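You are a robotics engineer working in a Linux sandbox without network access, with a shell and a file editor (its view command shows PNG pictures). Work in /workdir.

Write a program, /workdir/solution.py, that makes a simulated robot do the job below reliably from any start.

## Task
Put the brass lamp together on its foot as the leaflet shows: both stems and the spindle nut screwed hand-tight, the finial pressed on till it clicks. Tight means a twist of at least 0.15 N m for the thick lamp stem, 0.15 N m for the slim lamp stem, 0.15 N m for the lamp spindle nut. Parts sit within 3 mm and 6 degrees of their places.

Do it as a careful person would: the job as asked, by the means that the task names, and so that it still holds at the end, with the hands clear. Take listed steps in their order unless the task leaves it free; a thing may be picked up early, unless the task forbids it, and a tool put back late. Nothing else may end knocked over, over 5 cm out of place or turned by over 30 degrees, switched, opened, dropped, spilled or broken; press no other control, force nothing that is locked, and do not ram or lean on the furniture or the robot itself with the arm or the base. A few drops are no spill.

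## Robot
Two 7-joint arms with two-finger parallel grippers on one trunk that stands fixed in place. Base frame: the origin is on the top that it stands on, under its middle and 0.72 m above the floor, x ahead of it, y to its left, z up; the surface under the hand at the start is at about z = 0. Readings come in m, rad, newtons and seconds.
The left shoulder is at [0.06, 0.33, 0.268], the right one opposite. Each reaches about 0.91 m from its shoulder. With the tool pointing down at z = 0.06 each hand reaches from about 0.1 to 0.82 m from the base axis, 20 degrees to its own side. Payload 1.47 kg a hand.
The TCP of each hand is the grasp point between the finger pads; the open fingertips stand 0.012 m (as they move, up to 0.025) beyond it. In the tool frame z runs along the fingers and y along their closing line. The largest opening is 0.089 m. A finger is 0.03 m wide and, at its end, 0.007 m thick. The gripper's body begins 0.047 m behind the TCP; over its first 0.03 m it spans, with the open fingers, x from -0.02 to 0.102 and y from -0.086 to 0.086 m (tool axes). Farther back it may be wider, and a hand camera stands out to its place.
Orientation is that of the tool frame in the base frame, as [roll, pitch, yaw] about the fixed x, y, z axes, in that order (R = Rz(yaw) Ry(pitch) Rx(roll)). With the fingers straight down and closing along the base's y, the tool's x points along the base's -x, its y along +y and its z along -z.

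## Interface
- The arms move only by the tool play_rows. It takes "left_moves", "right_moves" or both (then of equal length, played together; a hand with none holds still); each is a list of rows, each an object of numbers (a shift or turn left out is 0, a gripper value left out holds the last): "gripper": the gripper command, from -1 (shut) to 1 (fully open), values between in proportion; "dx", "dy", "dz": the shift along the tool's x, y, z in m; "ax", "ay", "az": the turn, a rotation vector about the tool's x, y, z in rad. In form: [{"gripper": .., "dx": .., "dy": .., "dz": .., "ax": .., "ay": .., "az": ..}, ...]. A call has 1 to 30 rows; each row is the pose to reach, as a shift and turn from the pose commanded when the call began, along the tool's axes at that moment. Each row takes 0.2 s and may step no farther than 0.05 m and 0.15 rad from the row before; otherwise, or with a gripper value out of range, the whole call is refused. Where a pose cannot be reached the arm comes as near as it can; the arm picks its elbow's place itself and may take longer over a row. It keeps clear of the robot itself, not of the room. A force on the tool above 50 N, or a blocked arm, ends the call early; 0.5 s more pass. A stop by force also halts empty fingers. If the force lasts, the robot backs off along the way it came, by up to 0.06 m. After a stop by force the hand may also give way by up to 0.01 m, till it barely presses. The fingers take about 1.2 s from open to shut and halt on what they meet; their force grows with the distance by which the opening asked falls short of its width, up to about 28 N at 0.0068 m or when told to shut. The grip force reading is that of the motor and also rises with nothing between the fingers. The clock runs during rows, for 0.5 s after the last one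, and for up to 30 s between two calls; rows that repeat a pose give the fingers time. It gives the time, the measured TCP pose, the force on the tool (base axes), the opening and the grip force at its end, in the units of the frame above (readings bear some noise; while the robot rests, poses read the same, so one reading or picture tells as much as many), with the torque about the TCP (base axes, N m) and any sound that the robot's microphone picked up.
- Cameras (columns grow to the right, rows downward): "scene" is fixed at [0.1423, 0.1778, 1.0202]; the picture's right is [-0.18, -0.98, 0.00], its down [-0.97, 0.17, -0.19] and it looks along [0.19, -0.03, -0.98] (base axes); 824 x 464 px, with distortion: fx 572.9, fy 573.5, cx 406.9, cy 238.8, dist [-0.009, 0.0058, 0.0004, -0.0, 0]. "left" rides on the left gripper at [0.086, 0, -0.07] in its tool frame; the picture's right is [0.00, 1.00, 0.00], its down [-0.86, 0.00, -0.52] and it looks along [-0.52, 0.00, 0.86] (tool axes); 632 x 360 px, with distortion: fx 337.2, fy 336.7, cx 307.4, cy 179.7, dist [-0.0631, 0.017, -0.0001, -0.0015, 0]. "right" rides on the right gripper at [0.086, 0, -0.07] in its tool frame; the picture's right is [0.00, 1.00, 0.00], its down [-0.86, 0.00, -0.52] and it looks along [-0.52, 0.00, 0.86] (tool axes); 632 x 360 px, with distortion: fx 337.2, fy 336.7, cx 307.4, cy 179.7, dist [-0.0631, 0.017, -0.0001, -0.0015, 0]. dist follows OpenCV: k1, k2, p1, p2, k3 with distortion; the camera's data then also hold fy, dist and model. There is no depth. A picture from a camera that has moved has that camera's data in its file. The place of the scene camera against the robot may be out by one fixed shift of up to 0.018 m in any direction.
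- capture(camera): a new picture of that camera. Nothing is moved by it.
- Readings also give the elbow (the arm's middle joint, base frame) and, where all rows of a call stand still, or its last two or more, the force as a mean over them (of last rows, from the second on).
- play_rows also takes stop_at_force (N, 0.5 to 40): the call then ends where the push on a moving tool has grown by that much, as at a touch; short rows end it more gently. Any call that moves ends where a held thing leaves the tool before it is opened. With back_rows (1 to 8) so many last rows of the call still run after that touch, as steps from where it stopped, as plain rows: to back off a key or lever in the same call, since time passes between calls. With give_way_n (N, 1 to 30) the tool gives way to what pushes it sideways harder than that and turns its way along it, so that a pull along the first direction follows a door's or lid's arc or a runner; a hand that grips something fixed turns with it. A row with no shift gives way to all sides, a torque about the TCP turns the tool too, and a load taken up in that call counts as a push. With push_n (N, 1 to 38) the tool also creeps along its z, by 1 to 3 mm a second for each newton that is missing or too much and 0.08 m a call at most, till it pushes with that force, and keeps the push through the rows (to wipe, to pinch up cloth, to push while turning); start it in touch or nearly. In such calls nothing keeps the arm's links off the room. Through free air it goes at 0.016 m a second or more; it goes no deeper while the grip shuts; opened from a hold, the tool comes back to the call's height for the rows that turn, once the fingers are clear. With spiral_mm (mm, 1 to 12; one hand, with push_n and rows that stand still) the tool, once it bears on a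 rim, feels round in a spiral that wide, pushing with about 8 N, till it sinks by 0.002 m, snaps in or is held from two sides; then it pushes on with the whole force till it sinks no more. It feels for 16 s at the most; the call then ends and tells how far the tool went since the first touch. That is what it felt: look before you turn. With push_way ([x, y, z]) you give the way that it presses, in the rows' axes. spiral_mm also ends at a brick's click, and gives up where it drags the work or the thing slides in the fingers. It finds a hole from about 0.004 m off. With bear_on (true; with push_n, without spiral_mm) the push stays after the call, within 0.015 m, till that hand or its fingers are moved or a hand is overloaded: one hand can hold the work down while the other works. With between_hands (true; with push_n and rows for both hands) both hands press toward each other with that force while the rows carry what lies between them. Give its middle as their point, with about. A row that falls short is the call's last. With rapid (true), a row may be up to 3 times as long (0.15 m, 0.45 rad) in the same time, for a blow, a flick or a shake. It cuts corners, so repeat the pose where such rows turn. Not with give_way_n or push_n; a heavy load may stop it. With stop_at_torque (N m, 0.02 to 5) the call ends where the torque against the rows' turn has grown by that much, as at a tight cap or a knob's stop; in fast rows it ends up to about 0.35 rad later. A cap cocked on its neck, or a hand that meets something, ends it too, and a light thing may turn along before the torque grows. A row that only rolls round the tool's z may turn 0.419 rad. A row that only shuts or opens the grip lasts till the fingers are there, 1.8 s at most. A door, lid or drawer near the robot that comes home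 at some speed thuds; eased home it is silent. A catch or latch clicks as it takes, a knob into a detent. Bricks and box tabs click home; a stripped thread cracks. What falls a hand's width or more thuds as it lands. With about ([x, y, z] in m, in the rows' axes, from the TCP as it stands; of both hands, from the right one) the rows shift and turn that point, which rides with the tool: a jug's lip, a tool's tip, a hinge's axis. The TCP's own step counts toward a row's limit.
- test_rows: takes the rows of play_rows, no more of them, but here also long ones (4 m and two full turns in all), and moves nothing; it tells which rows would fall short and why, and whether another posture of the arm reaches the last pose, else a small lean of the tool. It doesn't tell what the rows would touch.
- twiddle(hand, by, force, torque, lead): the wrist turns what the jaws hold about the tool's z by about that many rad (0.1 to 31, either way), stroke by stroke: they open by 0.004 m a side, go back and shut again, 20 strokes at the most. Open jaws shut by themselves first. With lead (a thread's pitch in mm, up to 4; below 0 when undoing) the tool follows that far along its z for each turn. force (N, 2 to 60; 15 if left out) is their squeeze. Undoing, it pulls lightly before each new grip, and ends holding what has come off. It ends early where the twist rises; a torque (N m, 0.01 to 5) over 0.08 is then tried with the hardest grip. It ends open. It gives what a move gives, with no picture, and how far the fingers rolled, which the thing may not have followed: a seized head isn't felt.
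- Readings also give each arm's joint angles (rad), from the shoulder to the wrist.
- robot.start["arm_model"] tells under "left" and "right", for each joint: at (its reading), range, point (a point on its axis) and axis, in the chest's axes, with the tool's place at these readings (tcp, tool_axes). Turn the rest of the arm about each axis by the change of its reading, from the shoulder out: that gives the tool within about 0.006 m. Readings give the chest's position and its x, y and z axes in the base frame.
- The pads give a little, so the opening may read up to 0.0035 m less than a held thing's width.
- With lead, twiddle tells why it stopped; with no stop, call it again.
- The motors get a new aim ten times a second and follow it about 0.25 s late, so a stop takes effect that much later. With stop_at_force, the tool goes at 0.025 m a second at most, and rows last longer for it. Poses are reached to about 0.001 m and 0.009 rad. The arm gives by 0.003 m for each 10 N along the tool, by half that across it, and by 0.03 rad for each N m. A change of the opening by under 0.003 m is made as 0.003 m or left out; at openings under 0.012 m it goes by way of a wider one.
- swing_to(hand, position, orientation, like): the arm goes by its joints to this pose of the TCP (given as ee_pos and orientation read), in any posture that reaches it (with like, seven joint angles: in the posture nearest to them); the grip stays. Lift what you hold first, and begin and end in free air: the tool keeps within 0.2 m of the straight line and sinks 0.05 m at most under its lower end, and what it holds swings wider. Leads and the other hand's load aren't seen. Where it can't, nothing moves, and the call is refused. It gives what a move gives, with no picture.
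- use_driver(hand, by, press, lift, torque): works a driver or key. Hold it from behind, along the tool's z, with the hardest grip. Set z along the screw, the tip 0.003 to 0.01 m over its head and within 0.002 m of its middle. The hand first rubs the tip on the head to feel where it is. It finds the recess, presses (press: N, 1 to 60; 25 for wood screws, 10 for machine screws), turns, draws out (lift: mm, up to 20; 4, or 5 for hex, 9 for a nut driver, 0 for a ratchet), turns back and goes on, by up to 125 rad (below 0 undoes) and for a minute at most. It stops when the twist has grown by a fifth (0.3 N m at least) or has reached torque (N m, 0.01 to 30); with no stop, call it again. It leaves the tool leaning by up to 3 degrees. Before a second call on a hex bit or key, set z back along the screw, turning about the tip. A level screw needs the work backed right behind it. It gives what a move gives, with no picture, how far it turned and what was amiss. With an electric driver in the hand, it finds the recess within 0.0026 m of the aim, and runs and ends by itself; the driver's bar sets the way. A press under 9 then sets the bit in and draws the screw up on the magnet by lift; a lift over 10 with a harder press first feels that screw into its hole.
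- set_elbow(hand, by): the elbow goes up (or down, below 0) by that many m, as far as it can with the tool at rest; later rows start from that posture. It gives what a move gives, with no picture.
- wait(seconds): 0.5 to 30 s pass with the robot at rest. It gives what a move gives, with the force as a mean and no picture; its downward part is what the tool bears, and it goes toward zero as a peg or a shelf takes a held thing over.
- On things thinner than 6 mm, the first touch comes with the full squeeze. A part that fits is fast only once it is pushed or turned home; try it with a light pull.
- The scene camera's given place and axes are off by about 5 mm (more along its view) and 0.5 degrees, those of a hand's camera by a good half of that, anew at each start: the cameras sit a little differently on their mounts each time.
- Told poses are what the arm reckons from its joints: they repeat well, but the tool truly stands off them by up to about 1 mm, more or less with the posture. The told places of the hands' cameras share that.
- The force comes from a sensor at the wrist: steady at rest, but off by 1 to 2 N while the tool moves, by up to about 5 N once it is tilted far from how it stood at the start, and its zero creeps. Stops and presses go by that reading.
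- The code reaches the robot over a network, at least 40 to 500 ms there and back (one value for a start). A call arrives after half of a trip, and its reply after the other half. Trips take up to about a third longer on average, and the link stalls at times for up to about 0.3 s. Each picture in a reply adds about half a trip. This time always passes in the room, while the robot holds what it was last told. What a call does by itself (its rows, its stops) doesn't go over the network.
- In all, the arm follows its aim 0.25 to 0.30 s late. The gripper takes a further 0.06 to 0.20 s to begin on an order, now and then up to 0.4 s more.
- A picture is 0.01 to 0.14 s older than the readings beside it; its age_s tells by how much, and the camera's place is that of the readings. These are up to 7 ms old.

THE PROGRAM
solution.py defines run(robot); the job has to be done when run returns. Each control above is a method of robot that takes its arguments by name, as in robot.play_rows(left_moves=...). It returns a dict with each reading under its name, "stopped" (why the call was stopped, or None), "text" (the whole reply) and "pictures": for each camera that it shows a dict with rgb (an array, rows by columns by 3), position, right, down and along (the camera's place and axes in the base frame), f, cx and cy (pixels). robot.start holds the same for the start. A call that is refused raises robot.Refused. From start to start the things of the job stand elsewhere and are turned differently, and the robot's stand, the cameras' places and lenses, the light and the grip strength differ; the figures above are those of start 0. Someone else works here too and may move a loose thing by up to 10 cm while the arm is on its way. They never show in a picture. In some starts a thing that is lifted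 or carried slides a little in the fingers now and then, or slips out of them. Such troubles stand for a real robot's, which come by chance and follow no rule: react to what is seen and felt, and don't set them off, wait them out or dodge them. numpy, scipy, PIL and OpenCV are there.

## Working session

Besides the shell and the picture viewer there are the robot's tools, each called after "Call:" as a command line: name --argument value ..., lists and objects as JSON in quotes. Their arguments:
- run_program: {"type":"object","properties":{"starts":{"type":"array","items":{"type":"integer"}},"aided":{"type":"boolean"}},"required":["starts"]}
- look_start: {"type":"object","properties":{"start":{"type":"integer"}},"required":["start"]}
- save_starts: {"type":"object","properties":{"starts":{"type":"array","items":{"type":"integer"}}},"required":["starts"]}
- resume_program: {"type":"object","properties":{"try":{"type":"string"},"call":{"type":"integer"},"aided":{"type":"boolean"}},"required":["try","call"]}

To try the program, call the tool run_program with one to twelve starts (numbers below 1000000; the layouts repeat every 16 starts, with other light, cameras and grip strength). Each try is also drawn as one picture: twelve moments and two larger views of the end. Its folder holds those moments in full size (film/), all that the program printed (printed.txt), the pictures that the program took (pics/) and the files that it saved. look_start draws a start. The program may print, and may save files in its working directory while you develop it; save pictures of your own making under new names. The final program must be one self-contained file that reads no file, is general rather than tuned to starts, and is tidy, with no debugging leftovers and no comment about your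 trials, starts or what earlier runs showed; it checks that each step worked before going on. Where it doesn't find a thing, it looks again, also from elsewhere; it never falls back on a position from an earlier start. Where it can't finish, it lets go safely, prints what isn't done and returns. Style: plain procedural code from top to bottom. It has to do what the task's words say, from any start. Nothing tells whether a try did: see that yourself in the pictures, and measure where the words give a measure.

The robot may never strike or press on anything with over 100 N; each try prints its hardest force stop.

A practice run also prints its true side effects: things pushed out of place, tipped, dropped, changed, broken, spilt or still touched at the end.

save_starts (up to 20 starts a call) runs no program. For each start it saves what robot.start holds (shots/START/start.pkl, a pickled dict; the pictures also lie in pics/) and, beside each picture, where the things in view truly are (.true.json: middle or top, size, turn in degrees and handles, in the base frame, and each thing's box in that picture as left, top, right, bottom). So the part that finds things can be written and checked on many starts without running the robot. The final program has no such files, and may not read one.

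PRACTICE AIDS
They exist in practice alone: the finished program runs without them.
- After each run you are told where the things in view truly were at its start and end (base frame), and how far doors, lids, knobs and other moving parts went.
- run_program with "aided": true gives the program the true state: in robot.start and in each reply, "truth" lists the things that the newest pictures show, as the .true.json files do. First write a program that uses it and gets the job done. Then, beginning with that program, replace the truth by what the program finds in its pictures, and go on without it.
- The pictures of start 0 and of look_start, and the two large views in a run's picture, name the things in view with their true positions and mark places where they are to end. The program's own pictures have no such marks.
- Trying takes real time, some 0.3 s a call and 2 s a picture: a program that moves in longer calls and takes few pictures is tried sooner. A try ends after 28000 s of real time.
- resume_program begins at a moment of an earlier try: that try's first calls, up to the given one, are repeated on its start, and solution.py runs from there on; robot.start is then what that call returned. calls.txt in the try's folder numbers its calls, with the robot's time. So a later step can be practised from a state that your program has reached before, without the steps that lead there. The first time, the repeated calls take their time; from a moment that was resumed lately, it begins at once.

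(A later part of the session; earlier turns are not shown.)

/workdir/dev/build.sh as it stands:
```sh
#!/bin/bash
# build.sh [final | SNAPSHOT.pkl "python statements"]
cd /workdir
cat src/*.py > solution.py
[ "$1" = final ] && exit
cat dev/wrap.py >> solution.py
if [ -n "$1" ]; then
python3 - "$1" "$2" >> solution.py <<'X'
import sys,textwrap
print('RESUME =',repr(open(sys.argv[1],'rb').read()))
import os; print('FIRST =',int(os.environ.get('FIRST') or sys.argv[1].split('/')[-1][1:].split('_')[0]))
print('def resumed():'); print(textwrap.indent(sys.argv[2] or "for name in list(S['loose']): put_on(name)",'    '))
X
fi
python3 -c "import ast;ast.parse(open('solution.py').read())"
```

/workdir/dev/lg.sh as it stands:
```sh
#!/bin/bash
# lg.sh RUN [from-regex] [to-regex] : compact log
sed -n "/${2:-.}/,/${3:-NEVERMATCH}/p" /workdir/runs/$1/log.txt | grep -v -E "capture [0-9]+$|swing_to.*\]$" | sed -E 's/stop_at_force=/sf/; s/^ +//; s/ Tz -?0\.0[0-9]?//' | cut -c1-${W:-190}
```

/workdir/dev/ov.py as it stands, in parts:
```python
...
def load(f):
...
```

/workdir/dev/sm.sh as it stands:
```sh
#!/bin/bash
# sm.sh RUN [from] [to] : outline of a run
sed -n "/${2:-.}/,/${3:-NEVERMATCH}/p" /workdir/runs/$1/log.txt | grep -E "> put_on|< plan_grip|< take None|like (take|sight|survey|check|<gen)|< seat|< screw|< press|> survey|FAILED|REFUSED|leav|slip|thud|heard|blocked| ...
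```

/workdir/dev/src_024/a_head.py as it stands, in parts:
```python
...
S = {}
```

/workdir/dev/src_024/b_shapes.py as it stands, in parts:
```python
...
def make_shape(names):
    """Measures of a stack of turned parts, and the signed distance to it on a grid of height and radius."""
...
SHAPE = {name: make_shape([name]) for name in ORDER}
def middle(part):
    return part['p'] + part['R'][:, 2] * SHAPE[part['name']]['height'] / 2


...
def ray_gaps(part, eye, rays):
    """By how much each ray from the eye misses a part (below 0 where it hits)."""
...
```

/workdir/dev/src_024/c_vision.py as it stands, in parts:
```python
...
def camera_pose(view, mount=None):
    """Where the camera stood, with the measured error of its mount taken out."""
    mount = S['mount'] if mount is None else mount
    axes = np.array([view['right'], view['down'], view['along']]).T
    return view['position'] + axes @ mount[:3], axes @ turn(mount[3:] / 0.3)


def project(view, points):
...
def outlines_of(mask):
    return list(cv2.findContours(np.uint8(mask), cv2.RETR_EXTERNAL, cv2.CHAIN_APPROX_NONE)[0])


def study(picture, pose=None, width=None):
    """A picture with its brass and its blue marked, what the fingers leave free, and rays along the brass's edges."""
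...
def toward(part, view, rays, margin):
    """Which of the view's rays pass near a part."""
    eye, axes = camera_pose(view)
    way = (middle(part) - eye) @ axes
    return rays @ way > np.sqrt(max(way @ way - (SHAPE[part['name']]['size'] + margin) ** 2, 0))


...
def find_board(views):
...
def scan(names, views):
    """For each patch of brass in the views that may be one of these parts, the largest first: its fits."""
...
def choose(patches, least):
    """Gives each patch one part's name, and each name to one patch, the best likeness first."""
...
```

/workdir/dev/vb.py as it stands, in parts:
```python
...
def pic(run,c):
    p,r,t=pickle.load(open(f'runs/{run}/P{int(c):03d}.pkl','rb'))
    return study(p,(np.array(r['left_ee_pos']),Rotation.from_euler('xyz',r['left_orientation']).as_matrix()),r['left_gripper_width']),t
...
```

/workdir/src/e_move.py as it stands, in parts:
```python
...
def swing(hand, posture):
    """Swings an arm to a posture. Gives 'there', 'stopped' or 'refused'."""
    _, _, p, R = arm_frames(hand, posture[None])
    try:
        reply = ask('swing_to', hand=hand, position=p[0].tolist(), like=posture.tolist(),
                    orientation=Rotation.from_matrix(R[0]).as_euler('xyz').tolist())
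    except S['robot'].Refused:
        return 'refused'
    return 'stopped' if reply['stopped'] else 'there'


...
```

Call:
run_program --starts '[167,168,169,161,170,171,174,175]' --aided true

```text
start 167: the program ran to its end; ended at 880 s after 511 calls; force stops 0; side effects: none; picture: runs/025_start167/film.png
truly, at the start (base frame, m): lamp drip dish middle [0.374, 0.459, 0.016], turned -153.0 degrees; round lamp bead middle [0.164, 0.422, 0.016], turned 103.0 degrees; flat lamp collar middle [0.259, 0.488, 0.014], turned -151.0 degrees; spouted oil bowl middle [0.481, 0.171, 0.018], turned 115.0 degrees; thick lamp stem middle [0.325, 0.173, 0.025], turned 128.0 degrees; slim lamp stem middle [0.138, 0.151, 0.013], turned -56.0 degrees; lamp spindle nut middle [0.212, 0.148, 0.022], turned 4.0 degrees; pointed lamp finial middle [0.413, 0.352, 0.023], turned -160.0 degrees; mug middle [0.383, 0.675, 0.124], turned -128.0 degrees; sugar bowl lid middle [0.55, 0.025, 0.076], turned -90.0 degrees; mug middle [0.314, 0.682, 0.124], turned -114.0 degrees; teaspoon middle [0.38, -0.01, 0.007], turned 93.0 degrees; teaspoon middle [0.42, -0.01, 0.007], turned 86.0 degrees; tea cup middle [0.473, 0.681, 0.116], turned -97.0 degrees; milk jug middle [0.48, -0.1, 0.05], turned 60.0 degrees; saucer middle [0.275, -0.005, 0.009], turned -90.0 degrees
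truly, at the end (base frame, m): lamp drip dish middle [0.3, 0.325, 0.05], turned -109.0 degrees; round lamp bead middle [0.164, 0.422, 0.016], turned 103.0 degrees; flat lamp collar middle [0.259, 0.488, 0.014], turned -151.0 degrees; spouted oil bowl middle [0.481, 0.171, 0.018], turned 115.0 degrees; thick lamp stem middle [0.301, 0.325, 0.097], turned 107.0 degrees; slim lamp stem middle [0.138, 0.151, 0.013], turned -56.0 degrees; lamp spindle nut middle [0.212, 0.15, 0.022], turned 79.0 degrees; pointed lamp finial middle [0.411, 0.354, 0.022], turned 149.0 degrees; sponge middle [0.26, -0.305, 0.016]; tea bag middle [0.382, -0.225, 0.004], turned 24.0 degrees; saucer middle [0.275, -0.17, 0.009], turned -90.0 degrees; tea bag middle [0.415, -0.295, 0.004], turned -23.0 degrees; milk jug middle [0.48, -0.1, 0.05], turned 60.0 degrees; lamp foot middle [0.301, 0.325, 0.034], turned -94.0 degrees; saucer middle [0.275, -0.005, 0.009], turned -90.0 degrees; blue polishing board middle [0.342, 0.325, 0.005], turned -90.0 degrees
Not done: the bead could not be put on. Parts not yet on the lamp for good: bead, collar, slim stem, bowl, nut, finial.
loose ['bead', 'collar', 'slim stem', 'bowl', 'nut', 'finial'] calls 511 pics 134 t 880 cpu 95 rss 226

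start 168: the program ran to its end; ended at 1237 s after 482 calls; force stops 0; side effects: none; picture: runs/025_start168/film.png
truly, at the start (base frame, m): lamp drip dish middle [0.482, 0.35, 0.016], turned -123.0 degrees; round lamp bead middle [0.175, 0.363, 0.019], turned -167.0 degrees; flat lamp collar middle [0.289, 0.374, 0.014], turned 158.0 degrees; spouted oil bowl middle [0.481, 0.141, 0.018], turned 51.0 degrees; thick lamp stem middle [0.348, 0.127, 0.025], turned 25.0 degrees; slim lamp stem middle [0.247, 0.127, 0.022], turned 67.0 degrees; lamp spindle nut middle [0.154, 0.186, 0.014], turned 176.0 degrees; pointed lamp finial middle [0.555, 0.268, 0.01], turned -51.0 degrees; sugar bowl lid middle [0.55, -0.075, 0.076], turned -90.0 degrees; mug middle [0.383, 0.575, 0.124], turned -128.0 degrees; sugar bowl middle [0.55, -0.075, 0.033], turned -90.0 degrees; mug middle [0.314, 0.582, 0.124], turned -114.0 degrees; teaspoon middle [0.42, -0.11, 0.007], turned 86.0 degrees; tea cup middle [0.472, 0.581, 0.116], turned -97.0 degrees; teaspoon middle [0.38, -0.11, 0.007], turned 93.0 degrees; mesh napkin holder middle [0.67, -0.05, 0.049], turned -90.0 degrees
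truly, at the end (base frame, m): lamp drip dish middle [0.303, 0.226, 0.05], turned -111.0 degrees; spouted oil bowl middle [0.304, 0.222, 0.187], turned 25.0 degrees; thick lamp stem middle [0.302, 0.226, 0.097], turned 97.0 degrees; lamp spindle nut middle [0.302, 0.226, 0.204], turned -148.0 degrees; pointed lamp finial middle [0.302, 0.226, 0.236], turned -34.0 degrees; milk jug middle [0.48, -0.2, 0.05], turned 60.0 degrees; saucer middle [0.275, -0.27, 0.009], turned -90.0 degrees; tea bag middle [0.382, -0.325, 0.004], turned 24.0 degrees; sponge middle [0.26, -0.405, 0.016]; saucer middle [0.275, -0.105, 0.009], turned -90.0 degrees; tea bag middle [0.46, -0.325, 0.004], turned -70.0 degrees; teaspoon middle [0.38, -0.11, 0.007], turned 93.0 degrees; tea bag middle [0.415, -0.395, 0.004], turned -23.0 degrees; teaspoon middle [0.42, -0.11, 0.007], turned 86.0 degrees; sugar bowl lid middle [0.55, -0.075, 0.076], turned -90.0 degrees; lamp foot middle [0.302, 0.226, 0.034], turned -91.0 degrees
The lamp is together.
loose [] calls 482 pics 65 t 1237 cpu 65 rss 226

start 169: the program ran to its end; ended at 1201 s after 477 calls; force stops 0; side effects: none; picture: runs/025_start169/film.png
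truly, at the start (base frame, m): lamp drip dish middle [0.427, 0.37, 0.016], turned -90.0 degrees; round lamp bead middle [0.232, 0.368, 0.019], turned 2.0 degrees; flat lamp collar middle [0.423, 0.218, 0.014], turned 81.0 degrees; spouted oil bowl middle [0.485, 0.047, 0.018], turned -140.0 degrees; thick lamp stem middle [0.289, 0.102, 0.025], turned 33.0 degrees; slim lamp stem middle [0.136, 0.208, 0.013], turned -92.0 degrees; lamp spindle nut middle [0.173, 0.147, 0.022], turned -155.0 degrees; pointed lamp finial middle [0.48, 0.273, 0.023], turned -11.0 degrees; mug middle [0.383, 0.575, 0.124], turned -128.0 degrees; mug middle [0.314, 0.582, 0.124], turned -114.0 degrees; tea cup middle [0.473, 0.581, 0.116], turned -97.0 degrees; tea cup middle [0.547, 0.573, 0.116], turned -92.0 degrees; sugar bowl lid middle [0.55, -0.075, 0.076], turned -90.0 degrees; serving tray middle [0.45, 0.65, 0.1], turned -90.0 degrees; sugar bowl middle [0.55, -0.075, 0.033], turned -90.0 degrees; paper napkin middle [0.326, 0.699, 0.092], its own corners [[0.257, 0.766, 0.117], [0.254, 0.631, 0.114], [0.404, 0.631, 0.088], [0.404, 0.767, 0.088]], 100% lying open
truly, at the end (base frame, m): lamp drip dish middle [0.302, 0.226, 0.05], turned 140.0 degrees; spouted oil bowl middle [0.305, 0.227, 0.187], turned 138.0 degrees; thick lamp stem middle [0.301, 0.225, 0.097], turned 149.0 degrees; lamp spindle nut middle [0.301, 0.225, 0.204], turned 160.0 degrees; pointed lamp finial middle [0.301, 0.225, 0.236], turned -143.0 degrees; milk jug middle [0.48, -0.2, 0.05], turned 60.0 degrees; saucer middle [0.275, -0.27, 0.009], turned -90.0 degrees; tea bag middle [0.382, -0.325, 0.004], turned 24.0 degrees; sponge middle [0.26, -0.405, 0.016]; saucer middle [0.275, -0.105, 0.009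], turned -90.0 degrees; tea bag middle [0.46, -0.325, 0.004], turned -70.0 degrees; teaspoon middle [0.38, -0.11, 0.007], turned 93.0 degrees; tea bag middle [0.415, -0.395, 0.004], turned -23.0 degrees; teaspoon middle [0.42, -0.11, 0.007], turned 86.0 degrees; sugar bowl lid middle [0.55, -0.075, 0.076], turned -90.0 degrees; teapot lid middle [0.651, -0.213, 0.11], turned 70.0 degrees
The lamp is together.
loose [] calls 477 pics 60 t 1201 cpu 63 rss 227

start 161: the program ran to its end; ended at 1160 s after 419 calls; force stops 0; side effects: none; picture: runs/025_start161/film.png
truly, at the start (base frame, m): lamp drip dish middle [0.427, 0.32, 0.016], turned -90.0 degrees; round lamp bead middle [0.174, 0.341, 0.019], turned -13.0 degrees; flat lamp collar middle [0.307, 0.335, 0.014], turned -90.0 degrees; spouted oil bowl middle [0.474, 0.088, 0.018], turned -113.0 degrees; thick lamp stem middle [0.212, 0.28, 0.025], turned 46.0 degrees; slim lamp stem middle [0.153, 0.111, 0.013], turned 84.0 degrees; lamp spindle nut middle [0.237, 0.041, 0.022], turned -122.0 degrees; pointed lamp finial middle [0.521, 0.187, 0.014], turned -115.0 degrees; mug middle [0.383, 0.525, 0.124], turned -128.0 degrees; mug middle [0.314, 0.532, 0.124], turned -114.0 degrees; tea cup middle [0.473, 0.531, 0.116], turned -97.0 degrees; tea cup middle [0.547, 0.523, 0.116], turned -92.0 degrees; serving tray middle [0.45, 0.6, 0.1], turned -90.0 degrees; sugar bowl lid middle [0.55, -0.125, 0.076], turned -90.0 degrees; paper napkin middle [0.325, 0.649, 0.092], its own corners [[0.257, 0.716, 0.117], [0.254, 0.581, 0.114], [0.404, 0.581, 0.088], [0.404, 0.717, 0.088]], 100% lying open; low stool middle [0.472, 0.605, 0.04], turned -97.0 degrees
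truly, at the end (base frame, m): lamp drip dish middle [0.298, 0.175, 0.05], turned -119.0 degrees; round lamp bead middle [0.299, 0.175, 0.116], turned -127.0 degrees; flat lamp collar middle [0.299, 0.175, 0.131], turned -122.0 degrees; spouted oil bowl middle [0.296, 0.177, 0.187], turned -133.0 degrees; thick lamp stem middle [0.299, 0.175, 0.097], turned 108.0 degrees; slim lamp stem middle [0.299, 0.175, 0.164], turned 129.0 degrees; lamp spindle nut middle [0.299, 0.175, 0.204], turned 126.0 degrees; pointed lamp finial middle [0.299, 0.175, 0.236], turned 150.0 degrees; milk jug middle [0.48, -0.25, 0.05], turned 60.0 degrees; saucer middle [0.275, -0.32, 0.009], turned -90.0 degrees; saucer middle [0.275, -0.155, 0.009], turned -90.0 degrees; teaspoon middle [0.38, -0.16, 0.007], turned 93.0 degrees; tea bag middle [0.382, -0.375, 0.004], turned 24.0 degrees; teaspoon middle [0.42, -0.16, 0.007], turned 86.0 degrees; sugar bowl lid middle [0.55, -0.125, 0.076], turned -90.0 degrees; tea bag middle [0.46, -0.375, 0.004], turned -70.0 degrees
The lamp is together.
loose [] calls 419 pics 47 t 1160 cpu 47 rss 227

start 170: the program ran to its end; ended at 1347 s after 478 calls; force stops 0; side effects: none; picture: runs/025_start170/film.png
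truly, at the start (base frame, m): lamp drip dish middle [0.419, 0.312, 0.016], turned 73.0 degrees; round lamp bead middle [0.233, 0.353, 0.019], turned -164.0 degrees; flat lamp collar middle [0.299, 0.273, 0.014], turned -96.0 degrees; spouted oil bowl middle [0.463, 0.002, 0.018], turned -15.0 degrees; thick lamp stem middle [0.203, 0.269, 0.025], turned 85.0 degrees; slim lamp stem middle [0.132, -0.08, 0.013], turned 49.0 degrees; lamp spindle nut middle [0.192, 0.129, 0.022], turned 39.0 degrees; pointed lamp finial middle [0.51, 0.336, 0.023], turned 4.0 degrees; mug middle [0.383, 0.525, 0.124], turned -128.0 degrees; mug middle [0.314, 0.532, 0.124], turned -114.0 degrees; tea cup middle [0.473, 0.531, 0.116], turned -97.0 degrees; serving tray middle [0.45, 0.6, 0.1], turned -90.0 degrees; tea cup middle [0.547, 0.523, 0.116], turned -92.0 degrees; paper napkin middle [0.325, 0.649, 0.092], its own corners [[0.257, 0.716, 0.117], [0.254, 0.581, 0.114], [0.404, 0.581, 0.088], [0.404, 0.717, 0.088]], 100% lying open; mixture packet middle [0.483, 0.67, 0.108], turned 178.0 degrees; low stool middle [0.472, 0.605, 0.04], turned -97.0 degrees
truly, at the end (base frame, m): lamp drip dish middle [0.302, 0.178, 0.05], turned 79.0 degrees; spouted oil bowl middle [0.297, 0.178, 0.187], turned -92.0 degrees; thick lamp stem middle [0.301, 0.178, 0.097], turned 147.0 degrees; lamp spindle nut middle [0.301, 0.178, 0.204], turned 129.0 degrees; pointed lamp finial middle [0.301, 0.178, 0.236], turned 155.0 degrees; milk jug middle [0.48, -0.25, 0.05], turned 60.0 degrees; saucer middle [0.275, -0.32, 0.009], turned -90.0 degrees; saucer middle [0.275, -0.155, 0.009], turned -90.0 degrees; teaspoon middle [0.38, -0.16, 0.007], turned 93.0 degrees; tea bag middle [0.382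, -0.375, 0.004], turned 24.0 degrees; teaspoon middle [0.42, -0.16, 0.007], turned 86.0 degrees; sugar bowl lid middle [0.55, -0.125, 0.076], turned -90.0 degrees; tea bag middle [0.46, -0.375, 0.004], turned -70.0 degrees; sponge middle [0.26, -0.455, 0.016]; tea bag middle [0.415, -0.445, 0.004], turned -23.0 degrees; sugar bowl middle [0.55, -0.125, 0.033], turned -90.0 degrees
The lamp is together.
loose [] calls 478 pics 62 t 1347 cpu 62 rss 227

start 171: the program ran to its end; ended at 1546 s after 550 calls; force stops 0; side effects: none; picture: runs/025_start171/film.png
truly, at the start (base frame, m): lamp drip dish middle [0.46, 0.357, 0.016], turned -154.0 degrees; round lamp bead middle [0.205, 0.409, 0.019], turned 67.0 degrees; flat lamp collar middle [0.283, 0.406, 0.014], turned -172.0 degrees; spouted oil bowl middle [0.456, 0.107, 0.018], turned -4.0 degrees; thick lamp stem middle [0.336, 0.079, 0.025], turned 104.0 degrees; slim lamp stem middle [0.159, 0.036, 0.016], turned 143.0 degrees; lamp spindle nut middle [0.256, 0.13, 0.022], turned 157.0 degrees; pointed lamp finial middle [0.478, 0.255, 0.022], turned -107.0 degrees; mug middle [0.383, 0.575, 0.124], turned -128.0 degrees; mug middle [0.314, 0.582, 0.124], turned -114.0 degrees; tea cup middle [0.473, 0.581, 0.116], turned -97.0 degrees; tea cup middle [0.547, 0.573, 0.116], turned -92.0 degrees; sugar bowl lid middle [0.55, -0.075, 0.076], turned -90.0 degrees; serving tray middle [0.45, 0.65, 0.1], turned -90.0 degrees; paper napkin middle [0.326, 0.699, 0.092], its own corners [[0.257, 0.766, 0.117], [0.254, 0.631, 0.114], [0.404, 0.631, 0.088], [0.404, 0.767, 0.088]], 100% lying open; sugar bowl middle [0.55, -0.075, 0.033], turned -90.0 degrees
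truly, at the end (base frame, m): lamp drip dish middle [0.297, 0.227, 0.05], turned 170.0 degrees; spouted oil bowl middle [0.299, 0.222, 0.187], turned 25.0 degrees; lamp spindle nut middle [0.298, 0.227, 0.204], turned 179.0 degrees; pointed lamp finial middle [0.298, 0.227, 0.236], turned 177.0 degrees; milk jug middle [0.48, -0.2, 0.05], turned 60.0 degrees; saucer middle [0.275, -0.27, 0.009], turned -90.0 degrees; tea bag middle [0.382, -0.325, 0.004], turned 24.0 degrees; sponge middle [0.26, -0.405, 0.016]; saucer middle [0.275, -0.105, 0.009], turned -90.0 degrees; tea bag middle [0.46, -0.325, 0.004], turned -70.0 degrees; teaspoon middle [0.38, -0.11, 0.007], turned 93.0 degrees; tea bag middle [0.415, -0.395, 0.004], turned -23.0 degrees; teaspoon middle [0.42, -0.11, 0.007], turned 86.0 degrees; sugar bowl lid middle [0.55, -0.075, 0.076], turned -90.0 degrees; teapot lid middle [0.651, -0.213, 0.11], turned 70.0 degrees; lamp foot middle [0.298, 0.227, 0.034], turned -92.0 degrees
The lamp is together.
loose [] calls 550 pics 67 t 1545 cpu 70 rss 227

start 174: the program ran to its end; ended at 1203 s after 473 calls; force stops 0; side effects: none; picture: runs/025_start174/film.png
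truly, at the start (base frame, m): lamp drip dish middle [0.466, 0.363, 0.016], turned 25.0 degrees; round lamp bead middle [0.212, 0.338, 0.019], turned 134.0 degrees; flat lamp collar middle [0.319, 0.34, 0.014], turned -85.0 degrees; spouted oil bowl middle [0.384, 0.045, 0.018], turned 155.0 degrees; thick lamp stem middle [0.294, 0.033, 0.025], turned -88.0 degrees; slim lamp stem middle [0.161, 0.124, 0.016], turned -179.0 degrees; lamp spindle nut middle [0.151, 0.255, 0.013], turned 53.0 degrees; pointed lamp finial middle [0.506, 0.262, 0.023], turned -136.0 degrees; mug middle [0.383, 0.575, 0.124], turned -128.0 degrees; mug middle [0.314, 0.582, 0.124], turned -114.0 degrees; tea cup middle [0.473, 0.581, 0.116], turned -97.0 degrees; tea cup middle [0.547, 0.573, 0.116], turned -92.0 degrees; serving tray middle [0.45, 0.65, 0.1], turned -90.0 degrees; paper napkin middle [0.326, 0.699, 0.092], its own corners [[0.257, 0.766, 0.117], [0.254, 0.631, 0.114], [0.404, 0.631, 0.088], [0.404, 0.767, 0.088]], 100% lying open; low stool middle [0.472, 0.655, 0.04], turned -97.0 degrees; mixture packet middle [0.483, 0.72, 0.108], turned 178.0 degrees
truly, at the end (base frame, m): lamp drip dish middle [0.3, 0.226, 0.05], turned 110.0 degrees; spouted oil bowl middle [0.296, 0.23, 0.187], turned -156.0 degrees; thick lamp stem middle [0.298, 0.226, 0.097], turned 116.0 degrees; lamp spindle nut middle [0.298, 0.226, 0.204], turned 101.0 degrees; pointed lamp finial middle [0.298, 0.226, 0.236], turned -145.0 degrees; milk jug middle [0.48, -0.2, 0.05], turned 60.0 degrees; saucer middle [0.275, -0.27, 0.009], turned -90.0 degrees; tea bag middle [0.382, -0.325, 0.004], turned 24.0 degrees; sponge middle [0.26, -0.405, 0.016]; saucer middle [0.275, -0.105, 0.009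], turned -90.0 degrees; tea bag middle [0.46, -0.325, 0.004], turned -70.0 degrees; teaspoon middle [0.38, -0.11, 0.007], turned 93.0 degrees; tea bag middle [0.415, -0.395, 0.004], turned -23.0 degrees; teaspoon middle [0.42, -0.11, 0.007], turned 86.0 degrees; sugar bowl lid middle [0.55, -0.075, 0.076], turned -90.0 degrees; lamp foot middle [0.298, 0.226, 0.034], turned -90.0 degrees
The lamp is together.
loose [] calls 473 pics 56 t 1202 cpu 54 rss 227

start 175: the program ran to its end; ended at 1216 s after 456 calls; force stops 0; side effects: none; picture: runs/025_start175/film.png
truly, at the start (base frame, m): lamp drip dish middle [0.427, 0.47, 0.016], turned -90.0 degrees; round lamp bead middle [0.175, 0.43, 0.019], turned -35.0 degrees; flat lamp collar middle [0.313, 0.47, 0.014], turned -100.0 degrees; spouted oil bowl middle [0.42, 0.165, 0.018], turned 101.0 degrees; thick lamp stem middle [0.306, 0.184, 0.025], turned 171.0 degrees; slim lamp stem middle [0.199, 0.27, 0.022], turned 157.0 degrees; lamp spindle nut middle [0.19, 0.118, 0.022], turned 43.0 degrees; pointed lamp finial middle [0.423, 0.34, 0.022], turned -124.0 degrees; mug middle [0.383, 0.675, 0.124], turned -128.0 degrees; mug middle [0.314, 0.682, 0.124], turned -114.0 degrees; tea cup middle [0.473, 0.681, 0.116], turned -97.0 degrees; tea cup middle [0.547, 0.673, 0.116], turned -92.0 degrees; sugar bowl lid middle [0.55, 0.025, 0.076], turned -90.0 degrees; milk jug middle [0.48, -0.1, 0.05], turned 60.0 degrees; serving tray middle [0.45, 0.75, 0.1], turned -90.0 degrees; teapot lid middle [0.651, -0.113, 0.11], turned 70.0 degrees
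truly, at the end (base frame, m): lamp drip dish middle [0.301, 0.326, 0.05], turned -112.0 degrees; spouted oil bowl middle [0.3, 0.329, 0.187], turned -174.0 degrees; thick lamp stem middle [0.301, 0.325, 0.097], turned -73.0 degrees; lamp spindle nut middle [0.301, 0.325, 0.204], turned -157.0 degrees; pointed lamp finial middle [0.301, 0.325, 0.236], turned -121.0 degrees; sponge middle [0.26, -0.305, 0.016]; tea bag middle [0.382, -0.225, 0.004], turned 24.0 degrees; saucer middle [0.275, -0.17, 0.009], turned -90.0 degrees; tea bag middle [0.415, -0.295, 0.004], turned -23.0 degrees; milk jug middle [0.48, -0.1, 0.05], turned 60.0 degrees; tea bag middle [0.46, -0.225, 0.004], turned -70.0 degrees; lamp foot middle [0.301, 0.325, 0.034], turned -91.0 degrees; saucer middle [0.275, -0.005, 0.009], turned -90.0 degrees; blue polishing board middle [0.342, 0.326, 0.005], turned -90.0 degrees; teapot lid middle [0.651, -0.113, 0.11], turned 70.0 degrees; teaspoon middle [0.38, -0.01, 0.007], turned 93.0 degrees
The lamp is together.
loose [] calls 456 pics 54 t 1216 cpu 47 rss 227
```

```bash
cd /workdir; dev/build.sh final; md5sum solution.py
```

```text
2916c82293018c3875aa630037cb1f28  solution.py
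```

```bash
cd /workdir; W=150 dev/lg.sh 025_start167 "." "> put_on dish" | grep -E "survey|mid|measure" | head -24; echo ......; W=160 dev/sm.sh 025_start167 "> put_on bead" | grep -v "^survey" | head -24; grep -c leant runs/025*/log.txt
```

```text
> measure_camera
like measure_camera 0.93 lamp mid [302.9 323.7 33.5] az 0 tilt 0.0 truth [302.0 325.0 34.0] tilt 0
< measure_camera mount [-2.8 -1.7 -4.4 0.7 -0.3 0.6] board [343.0 324.0 0.0] [170.0 215.0]
> survey
< survey 
lamp mid [302.9 323.6 33.5] az 0 tilt 0.0 truth [302.0 325.0 34.0] tilt 0
collar mid [260.2 487.3 14.0] az 0 tilt 0.0 truth [259.0 488.0 14.0] tilt 0
finial mid [414.2 350.8 21.7] az -121 tilt 90.9 truth [413.0 352.0 23.0] tilt 90
thick stem mid [326.0 171.4 24.6] az 126 tilt 90.5 truth [325.0 173.0 25.0] tilt 90
slim stem mid [138.8 149.1 12.4] az 124 tilt 90.6 truth [138.0 151.0 13.0] tilt 90
nut mid [212.3 146.5 21.1] az -11 tilt 89.8 truth [212.0 148.0 22.0] tilt 90
dish mid [375.5 457.8 16.0] az 0 tilt 0.0 truth [374.0 459.0 16.0] tilt 0
bowl mid [477.9 168.1 18.0] az 0 tilt 0.0 truth [481.0 171.0 18.0] tilt 0
bead mid [165.5 420.3 16.7] az 177 tilt 42.0 truth [164.0 422.0 16.0] tilt 37
< plan_grip lay merit 3.9 w 38 lean 28 roll 2 pitch 70 of bead mid [165.5 420.3 16.7] az 177 tilt 42.0
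< plan_grip stand merit 4.5 w 24 lean 26 roll -1 pitch 64 of nut mid [212.3 146.5 21.1] az -11 tilt 89.8
< plan_grip lamp merit 5.8 w 51 lean 0 roll 0 pitch 0 of collar mid [260.2 487.3 14.0] az 0 tilt 0.0
< plan_grip lamp merit 5.8 w 27 lean 0 roll 0 pitch 0 of dish mid [375.5 457.8 16.0] az 0 tilt 0.0
< plan_grip stand merit 3.6 w 32 lean 19 roll -2 pitch 72 of thick stem mid [326.0 171.4 24.6] az 126 tilt 90.5
< plan_grip stand merit 3.7 w 26 lean 20 roll 5 pitch 72 of finial mid [414.2 350.8 21.7] az -121 tilt 90.9
< plan_grip lamp merit 5.8 w 27 lean 0 roll 0 pitch 0 of dish mid [375.5 457.8 16.0] az 0 tilt 0.0
like take 0.94 dish mid [374.8 457.3 16.0] az 0 tilt 0.0 truth [374.0 459.0 16.0] tilt 0
like held_as_seen 0.94 dish mid [373.1 394.2 90.0] az -124 tilt 0.1 truth [371.0 396.0 90.0] tilt 0
like sight_lamp 0.96 lamp mid [301.9 323.5 33.5] az 0 tilt 0.0 truth [302.0 325.0 34.0] tilt 0
......
> put_on bead
plan lay merit 3.9 w 38 p 70  [165.5 420.3 16.7] az 177 tilt 42.0
take 0.25 bead mid [160.1 420.7 16.7] az 179 tilt 42.0 truth [164.0 422.0 16.0] tilt 36
< take None
> survey
plan lay merit 4.0 w 38 p 70  [165.0 421.6 16.6] az -173 tilt 41.0
take 0.29 bead mid [159.3 420.7 16.6] az -179 tilt 41.0 truth [164.0 422.0 16.0] tilt 36
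< take None
> survey
plan lay merit 3.9 w 38 p 70  [165.1 420.2 16.4] az 178 tilt 39.7
take 0.28 bead mid [158.8 420.8 16.4] az -179 tilt 39.7 truth [164.0 422.0 16.0] tilt 36
< take None
> survey
plan lay merit 3.9 w 38 p 70  [165.3 421.4 16.6] az -175 tilt 41.5
take 0.28 bead mid [160.2 420.6 16.6] az -177 tilt 41.5 truth [164.0 422.0 16.0] tilt 36
< take None
> survey
plan lay merit 3.8 w 38 p 70  [165.1 421.2 16.6] az -175 tilt 41.2
take 0.27 bead mid [159.7 420.7 16.6] az 178 tilt 41.2 truth [164.0 422.0 16.0] tilt 36
< take None
> survey
plan lay merit 3.8 w 38 p 70  [165.3 421.4 16.6] az -175 tilt 41.4
take 0.25 bead mid [159.8 420.7 16.6] az -179 tilt 41.4 truth [164.0 422.0 16.0] tilt 36
< take None
runs/025_start161/log.txt:0
runs/025_start167/log.txt:0
runs/025_start168/log.txt:0
runs/025_start169/log.txt:0
runs/025_start170/log.txt:0
runs/025_start171/log.txt:0
runs/025_start174/log.txt:0
runs/025_start175/log.txt:0
```

```bash
cd /workdir; for s in 168 169 161 170 171 174 175; do echo "== $s"; W=125 dev/sm.sh 025_start$s "> put_on dish" | grep -v -E "^(survey|sight_lamp|plan lamp|< screw_on True|< press_on True|take 0\.[6-9]|> put_on|< seat True|plan stand merit [45])" ; done | cut -c1-140 | head -70
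```

```text
== 168
take 0.58 bead mid [176.1 361.9 19.0] az 0 tilt 0.0 truth [174.0 361.0 19.0] tilt 0
plan lay merit 2.3 w 40 p 90  [155.2 185.7 13.3] az -150 tilt 109.8
take 0.58 nut mid [154.4 184.8 13.3] az -142 tilt 109.8 truth [153.0 186.0 14.0] tilt 116
< take None
> survey
plan lay merit 2.9 w 40 p 90  [152.5 186.9 13.4] az -149 tilt 106.5
plan lay merit -1.4 w 26 p 100  [557.2 268.3 9.8] az 97 tilt 114.9
471 t1222 1xdz0.99 [301.3 225.5 265.1] F -2.7 2.2 28.3 Tz -0.01 w16.0/28.2 h22.3 heard: snap
check_lamp 0.76 lamp mid [304.3 226.0 134.2] az 0 tilt 0.0 truth [302.0 226.0 34.0] tilt 0
== 169
< take None
> survey
plan lay merit 4.1 w 25 p 120  [137.2 208.1 13.3] az 89 tilt 92.8
plan lay merit 4.0 w 24 p 100  [174.3 144.9 19.5] az -155 tilt 94.3
466 t1187 1xdz0.99 [300.9 225.4 264.3] F -2.9 1.6 24.6 Tz 0.01 w16.4/27.7 h20.5 heard: snap
check_lamp 0.76 lamp mid [303.4 224.6 134.2] az 0 tilt 0.0 truth [301.0 225.0 34.0] tilt 0
== 161
83 swing_to REFUSED it found no way there; nothing moved
take 0.48 bead mid [172.6 342.6 19.0] az 0 tilt 0.0 truth [174.0 341.0 19.0] tilt 0
plan lay merit 3.6 w 57 p 90  [151.3 113.9 12.2] az -95 tilt 89.4
214 swing_to REFUSED it found no way there; nothing moved
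plan lay merit 3.7 w 26 p 90  [520.7 188.9 12.4] az -117 tilt 92.7
408 t1145 1xdz1 [299.2 173.4 268.6] F -1.7 1.5 23.4 Tz 0.0 w11.1/27.8 h24.9 heard: snap
check_lamp 0.77 lamp mid [298.3 175.6 134.2] az 0 tilt 0.0 truth [299.0 175.0 34.0] tilt 0
== 170
take 0.03 thick mid [204.0 267.0 24.7] az 98 tilt 91.1 truth [212.0 205.0 25.0] tilt 90
< take None
> survey
plan lay merit 2.1 w 32 p 100  [213.0 205.6 24.4] az 122 tilt 90.9
plan lay merit 4.1 w 24 p 90  [191.6 130.7 21.6] az 32 tilt 88.4
plan lay merit 4.1 w 26 p 90  [510.2 340.6 21.8] az 3 tilt 88.3
467 t1331 1xdx-0.35,dz0.99 [301.3 176.6 267.6] F -2.5 1.9 27.7 Tz -0.01 w12.8/27.7 h24.2 heard: snap
check_lamp 0.74 lamp mid [301.6 178.3 134.2] az 0 tilt 0.0 truth [301.0 178.0 34.0] tilt 0
== 171
take 0.54 bead mid [203.6 408.5 19.0] az 0 tilt 0.0 truth [205.0 409.0 19.0] tilt 0
plan lay merit 3.8 w 25 p 110  [158.5 35.6 14.9] az -137 tilt 104.4
214 swing_to REFUSED it found no way there; nothing moved
plan lay merit 4.1 w 24 p 90  [255.3 129.2 21.0] az 67 tilt 89.8
take 0.00 nut mid [369.1 120.1 29.0] az 0 tilt 0.0 truth [345.0 87.0 29.0] tilt 0
< take None
> survey
< take None
> survey
plan lay merit 4.1 w 26 p 100  [476.6 255.6 21.5] az -17 tilt 89.9
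plan lay merit 3.2 w 26 p 90  [416.8 349.2 21.6] az -20 tilt 90.0
plan stand merit 2.9 w 26 p 48  [416.3 349.3 21.8] az -20 tilt 89.8
539 t1527 1xdz0.99 [297.2 227.2 268.0] F -1.6 1.0 34.9 Tz -0.01 w12.0/27.8 h25.2 heard: snap
check_lamp 0.75 lamp mid [296.7 225.8 134.2] az 0 tilt 0.0 truth [298.0 227.0 34.0] tilt 0
== 174
go FAILED
> survey
plan lay merit 4.1 w 25 p 120  [160.2 121.4 15.1] az -180 tilt 103.8
251 swing_to REFUSED it found no way there; nothing moved
253 swing_to REFUSED it found no way there; nothing moved
255 swing_to REFUSED it found no way there; nothing moved
274 swing_to REFUSED it found no way there; nothing moved
462 t1189 1xdz1 [297.2 227.1 264.5] F -0.8 -0.5 18.6 Tz 0.0 w16.5/27.1 h20.5 heard: snap
check_lamp 0.74 lamp mid [299.1 226.6 134.2] az 0 tilt 0.0 truth [298.0 226.0 34.0] tilt 0
== 175
< take None
> survey
plan lay merit 4.1 w 24 p 100  [188.8 118.4 20.9] az 133 tilt 87.7
445 t1200 1xdz0.99 [300.4 324.8 264.2] F -2.2 0.0 29.7 Tz -0.01 w16.4/27.7 h20.6 heard: snap
check_lamp 0.75 lamp mid [300.0 325.2 134.3] az 0 tilt 0.0 truth [301.0 325.0 34.0] tilt 0
```

```bash
cd /workdir; cat dev/vb.py | head -40; ls runs/025_start167/L*take.pkl | head -8; python3 - <<'E'
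import glob,re,collections
d=collections.defaultdict(list)
for f in sorted(glob.glob('/workdir/runs/02[0125]*/log.txt')):
    import numpy as np
    for l in open(f):
        g=re.search(r'like take ([-\d.]+) (.*?) mid \[(.*?)\].*truth \[(.*?)\]',l)
        if g:
            e=np.linalg.norm((np.array(g[3].split(),float)-np.array(g[4].split(),float))[:2])
            d[g[2]].append((float(g[1]),round(float(e),1),f[14:17]+f[23:26]))
for k,v in d.items():
    v=sorted(x for x in v if x[2]!='025167' or k!='bead'); print(k,len(v),' '.join(f'{a}/{e}' for a,e,_ in v if a<0.62))
E
```

```text
import sys,pickle,time,glob,re
exec(open('dev/pt.py').read().split("def simulate")[0])
def pic(run,c):
    p,r,t=pickle.load(open(f'runs/{run}/P{int(c):03d}.pkl','rb'))
    return study(p,(np.array(r['left_ee_pos']),Rotation.from_euler('xyz',r['left_orientation']).as_matrix()),r['left_gripper_width']),t
def calls(run): return sorted(int(f.split('/')[-1][1:-4]) for f in glob.glob(f'runs/{run}/P*.pkl'))
def truth(ts):
    T={t['name']:t for x in ts for t in x or []}
    return {n:np.array([v for k,v in T.items() if KEY[n] in k][0]['centre']) for n in KEY if any(KEY[n] in k for k in T)}
def restore(f):
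    s,r=pickle.load(open(f,'rb')); S.update(s); S.setdefault('laid',[]); S['reply']=r; SHAPE['lamp']=make_shape(['foot']+[n for n in ORDER if n not in S['loose']])
runs/025_start167/L061_take.pkl
runs/025_start167/L080_take.pkl
runs/025_start167/L099_take.pkl
runs/025_start167/L135_take.pkl
runs/025_start167/L167_take.pkl
runs/025_start167/L198_take.pkl
runs/025_start167/L222_take.pkl
runs/025_start167/L246_take.pkl
dish 49 
thick stem 103 0.03/62.5 0.61/1.8
bead 83 0.2/19.4 0.3/1.1 0.41/0.6 0.43/2.1 0.46/1.9 0.47/1.4 0.48/1.4 0.48/2.1 0.5/1.5 0.51/2.3 0.52/2.2 0.54/0.7 0.54/1.5 0.55/2.7 0.58/2.3 0.59/1.5 0.6/0.7 0.6/2.4
collar 44 0.58/1.4
slim stem 94 0.0/64.2 0.0/66.2 0.01/44.2 0.58/1.2 0.59/1.7
bowl 40 0.01/68.1 0.61/2.2
nut 119 0.0/40.9 0.0/68.0 0.01/24.4 0.01/25.5 0.45/3.0 0.5/358.7 0.51/1.8 0.52/3.4 0.57/1.5 0.57/4.5 0.58/1.8 0.6/1.8
finial 114 0.0/70.1 0.5/1.6 0.59/3.2
```

```bash
cd /workdir; cat > dev/tk.py <<'E'
# tk.py out RUN:CALL ... : picture, brass mask and fitted outline of close-ups before a grip
import sys; A=sys.argv[1:]; sys.argv=sys.argv[:1]
exec(open('dev/vb.py').read())
from PIL import Image
tiles=[]
for a in A[1:]:
    run,c=a.split(':'); part,views,mount,loose=pickle.load(open(f'runs/{run}/L{int(c):03d}_take.pkl','rb'))
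    S['mount']=mount; v,t=pic(run,c); eye,axes=camera_pose(v)
    inside=(ray_gaps(part,eye,v['rays'][::1][toward(part,v,v['rays'],0)]@axes.T)<0); m=np.zeros(len(v['rays']),bool); m[np.flatnonzero(toward(part,v,v['rays'],0))[inside]]=1; m=m.reshape(v['brass'].shape)
    x,y=np.int32(project(v,middle(part)[None])[0]); sl=np.s_[max(y-45,0):max(y-45,0)+90,x-65:x+65]
    im=cv2.resize(np.uint8(255*(v['rgb'][sl]/255.)**0.6),None,fx=4,fy=4,interpolation=cv2.INTER_CUBIC)
    for mask,col in ((v['brass'],(255,0,0)),(m,(0,255,0))):
        cv2.drawContours(im,outlines_of(cv2.resize(np.uint8(mask[sl]),None,fx=4,fy=4,interpolation=cv2.INTER_NEAREST)),-1,col,1)
    cv2.putText(im,a,(4,14),0,0.5,(255,255,0)); tiles.append(im); print(a,'sight',np.round(v['along'],2),'eye',np.round(eye,3))
while len(tiles)%3: tiles.append(tiles[0]*0)
Image.fromarray(np.vstack([np.hstack(tiles[k:k+3]) for k in range(0,len(tiles),3)])).save(A[0])
E
grep -B2 -E "like take 0\.(2|3|4)[0-9] bead" runs/02[0125]*/log.txt | grep -E "capture|like take" | grep -v 025_start167 | cut -c1-130
```

```text
runs/020_start117/log.txt-    208 capture 51
runs/020_start117/log.txt:      like take 0.48 bead mid [188.6 407.1 19.0] az 0 tilt 0.0 truth [190.0 407.0 19.0] tilt 0
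runs/020_start119/log.txt-    197 capture 42
runs/020_start119/log.txt:      like take 0.30 bead mid [159.1 423.7 16.7] az 178 tilt 41.1 truth [158.0 424.0 14.0] tilt 26
runs/020_start120/log.txt-    233 capture 57
runs/020_start120/log.txt:      like take 0.47 bead mid [175.7 361.8 19.0] az 0 tilt 0.0 truth [175.0 363.0 19.0] tilt 0
runs/021_start133/log.txt-    122 capture 22
runs/021_start133/log.txt:      like take 0.46 bead mid [190.9 404.3 19.0] az 0 tilt 0.0 truth [190.0 406.0 19.0] tilt 0
runs/021_start135/log.txt-    129 capture 25
runs/021_start135/log.txt:      like take 0.20 bead mid [175.2 427.8 18.2] az -159 tilt 74.1 truth [156.0 425.0 14.0] tilt 26
runs/021_start135/log.txt-    167 capture 36
runs/021_start135/log.txt:      like take 0.41 bead mid [156.1 425.6 15.3] az -176 tilt 32.3 truth [156.0 425.0 14.0] tilt 26
runs/022_start152/log.txt-    124 capture 23
runs/022_start152/log.txt:      like take 0.43 bead mid [173.0 363.7 19.0] az 0 tilt 0.0 truth [175.0 363.0 19.0] tilt 0
runs/025_start161/log.txt-    126 capture 23
runs/025_start161/log.txt:      like take 0.48 bead mid [172.6 342.6 19.0] az 0 tilt 0.0 truth [174.0 341.0 19.0] tilt 0
```

```bash
cd /workdir; python3 dev/tk.py pics/tk.png 025_start167:135 025_start167:198 020_start119:197 021_start135:167 022_start152:124 025_start161:126
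```

```text
025_start167:135 sight [-0.86  0.   -0.51] eye [0.305 0.422 0.105]
025_start167:198 sight [-0.88 -0.03 -0.48] eye [0.312 0.426 0.1  ]
020_start119:197 sight [-0.87 -0.06 -0.5 ] eye [0.298 0.434 0.103]
021_start135:167 sight [-0.84 -0.15 -0.52] eye [0.292 0.45  0.105]
022_start152:124 sight [-0.84  0.29 -0.45] eye [0.315 0.316 0.103]
025_start161:126 sight [-0.89  0.05 -0.45] eye [0.311 0.337 0.104]
```

View /workdir/pics/tk.png

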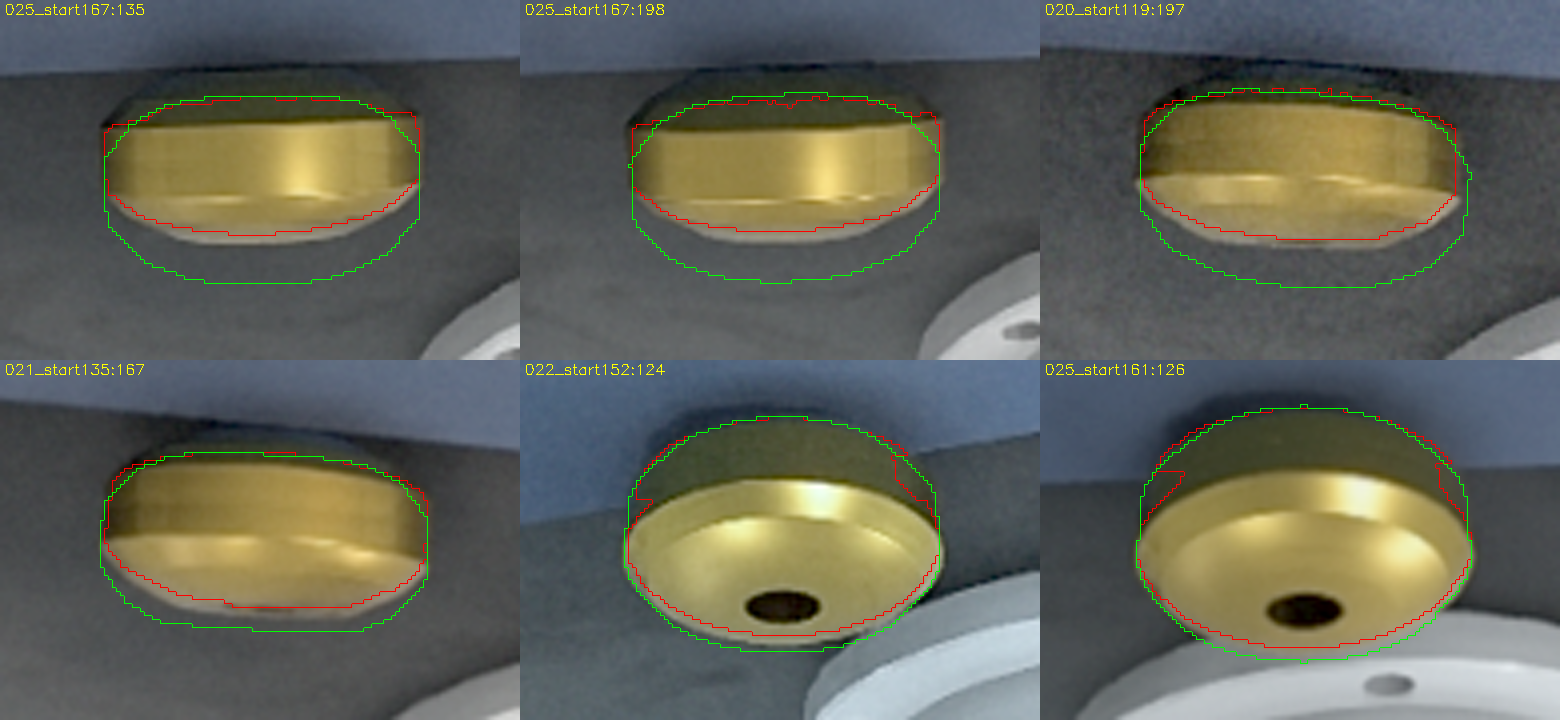

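```bash
cd /workdir; cat > /tmp/b.py <<'E'
import sys; sys.argv=sys.argv[:1]
exec(open('dev/vb.py').read())
import json
from PIL import Image
S['mount']=np.array([-2.8,-1.7,-4.4,0.7,-0.3,0.6])/1000
js=sorted(f for f in glob.glob('runs/024_start167/pics/*.json') if '/000_' not in f)
def load(f):
    j=json.load(open(f)); j={k:np.array(v) if isinstance(v,list) else v for k,v in j.items()}; j['rgb']=np.array(Image.open(f.replace('.json','.png')).convert('RGB')); return j
z=[load(f)['position'][2] for f in js]; k=0
while k<len(z)-3:
    if min(z[k:k+3])>0.37:
        V=[study(load(f)) for f in js[k:k+4]]; b=find_board(V); S['board']=b
        SHAPE['lamp']=make_shape(['foot'])
        f=choose(scan(['bead'],V),0.3).get('bead')
        print(js[k][-13:],np.round(b['p']*1e3),round(np.degrees(np.arctan2(b['R'][1,0],b['R'][0,0])),1),'bead',f and (np.round(middle(f)*1e3),round(np.degrees(np.arccos(f['R'][2,2]))))); k+=4
    else: k+=1
E
python3 /tmp/b.py; sed -n '183,200p' runs/024_start167/calls.txt | tr '\n' ';'; ls runs/024_start167/pics | grep png | sed -n '36,52p' | tr '\n' ' '
```

```text
005_left.json [343. 324.   0.] 0.0 bead (array([361., 424.,  29.]), 70)
162_left.json [343. 322.   0.] 0.0 bead (array([261., 303.,  29.]), 89)
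196_left.json [343. 322.   0.] 0.0 bead (array([343., 342.,  29.]), 79)
231_left.json [343. 322.   0.] 0.0 bead (array([437., 420.,  19.]), 0)
441_left.json [343. 318.   0.] 0.0 bead (array([293., 272.,  29.]), 87)
183 402.9 s play_rows;184 407.2 s swing_to;185 408.4 s wait;186 408.5 s capture;187 409.9 s play_rows;188 412.2 s play_rows;189 414.2 s play_rows;190 416.1 s play_rows;191 417.5 s play_rows;192 419.7 s play_rows;193 420.9 s wait;194 421.0 s capture;195 423.2 s swing_to;196 425.0 s swing_to;197 426.6 s play_rows;198 427.8 s wait;199 427.9 s capture;200 429.5 s swing_to;187_left.png 192_left.png 196_left.png 199_left.png 202_left.png 205_left.png 209_left.png 213_left.png 217_left.png 226_left.png 231_left.png 234_left.png 237_left.png 241_left.png 244_left.png 247_left.png 251_left.png 
```

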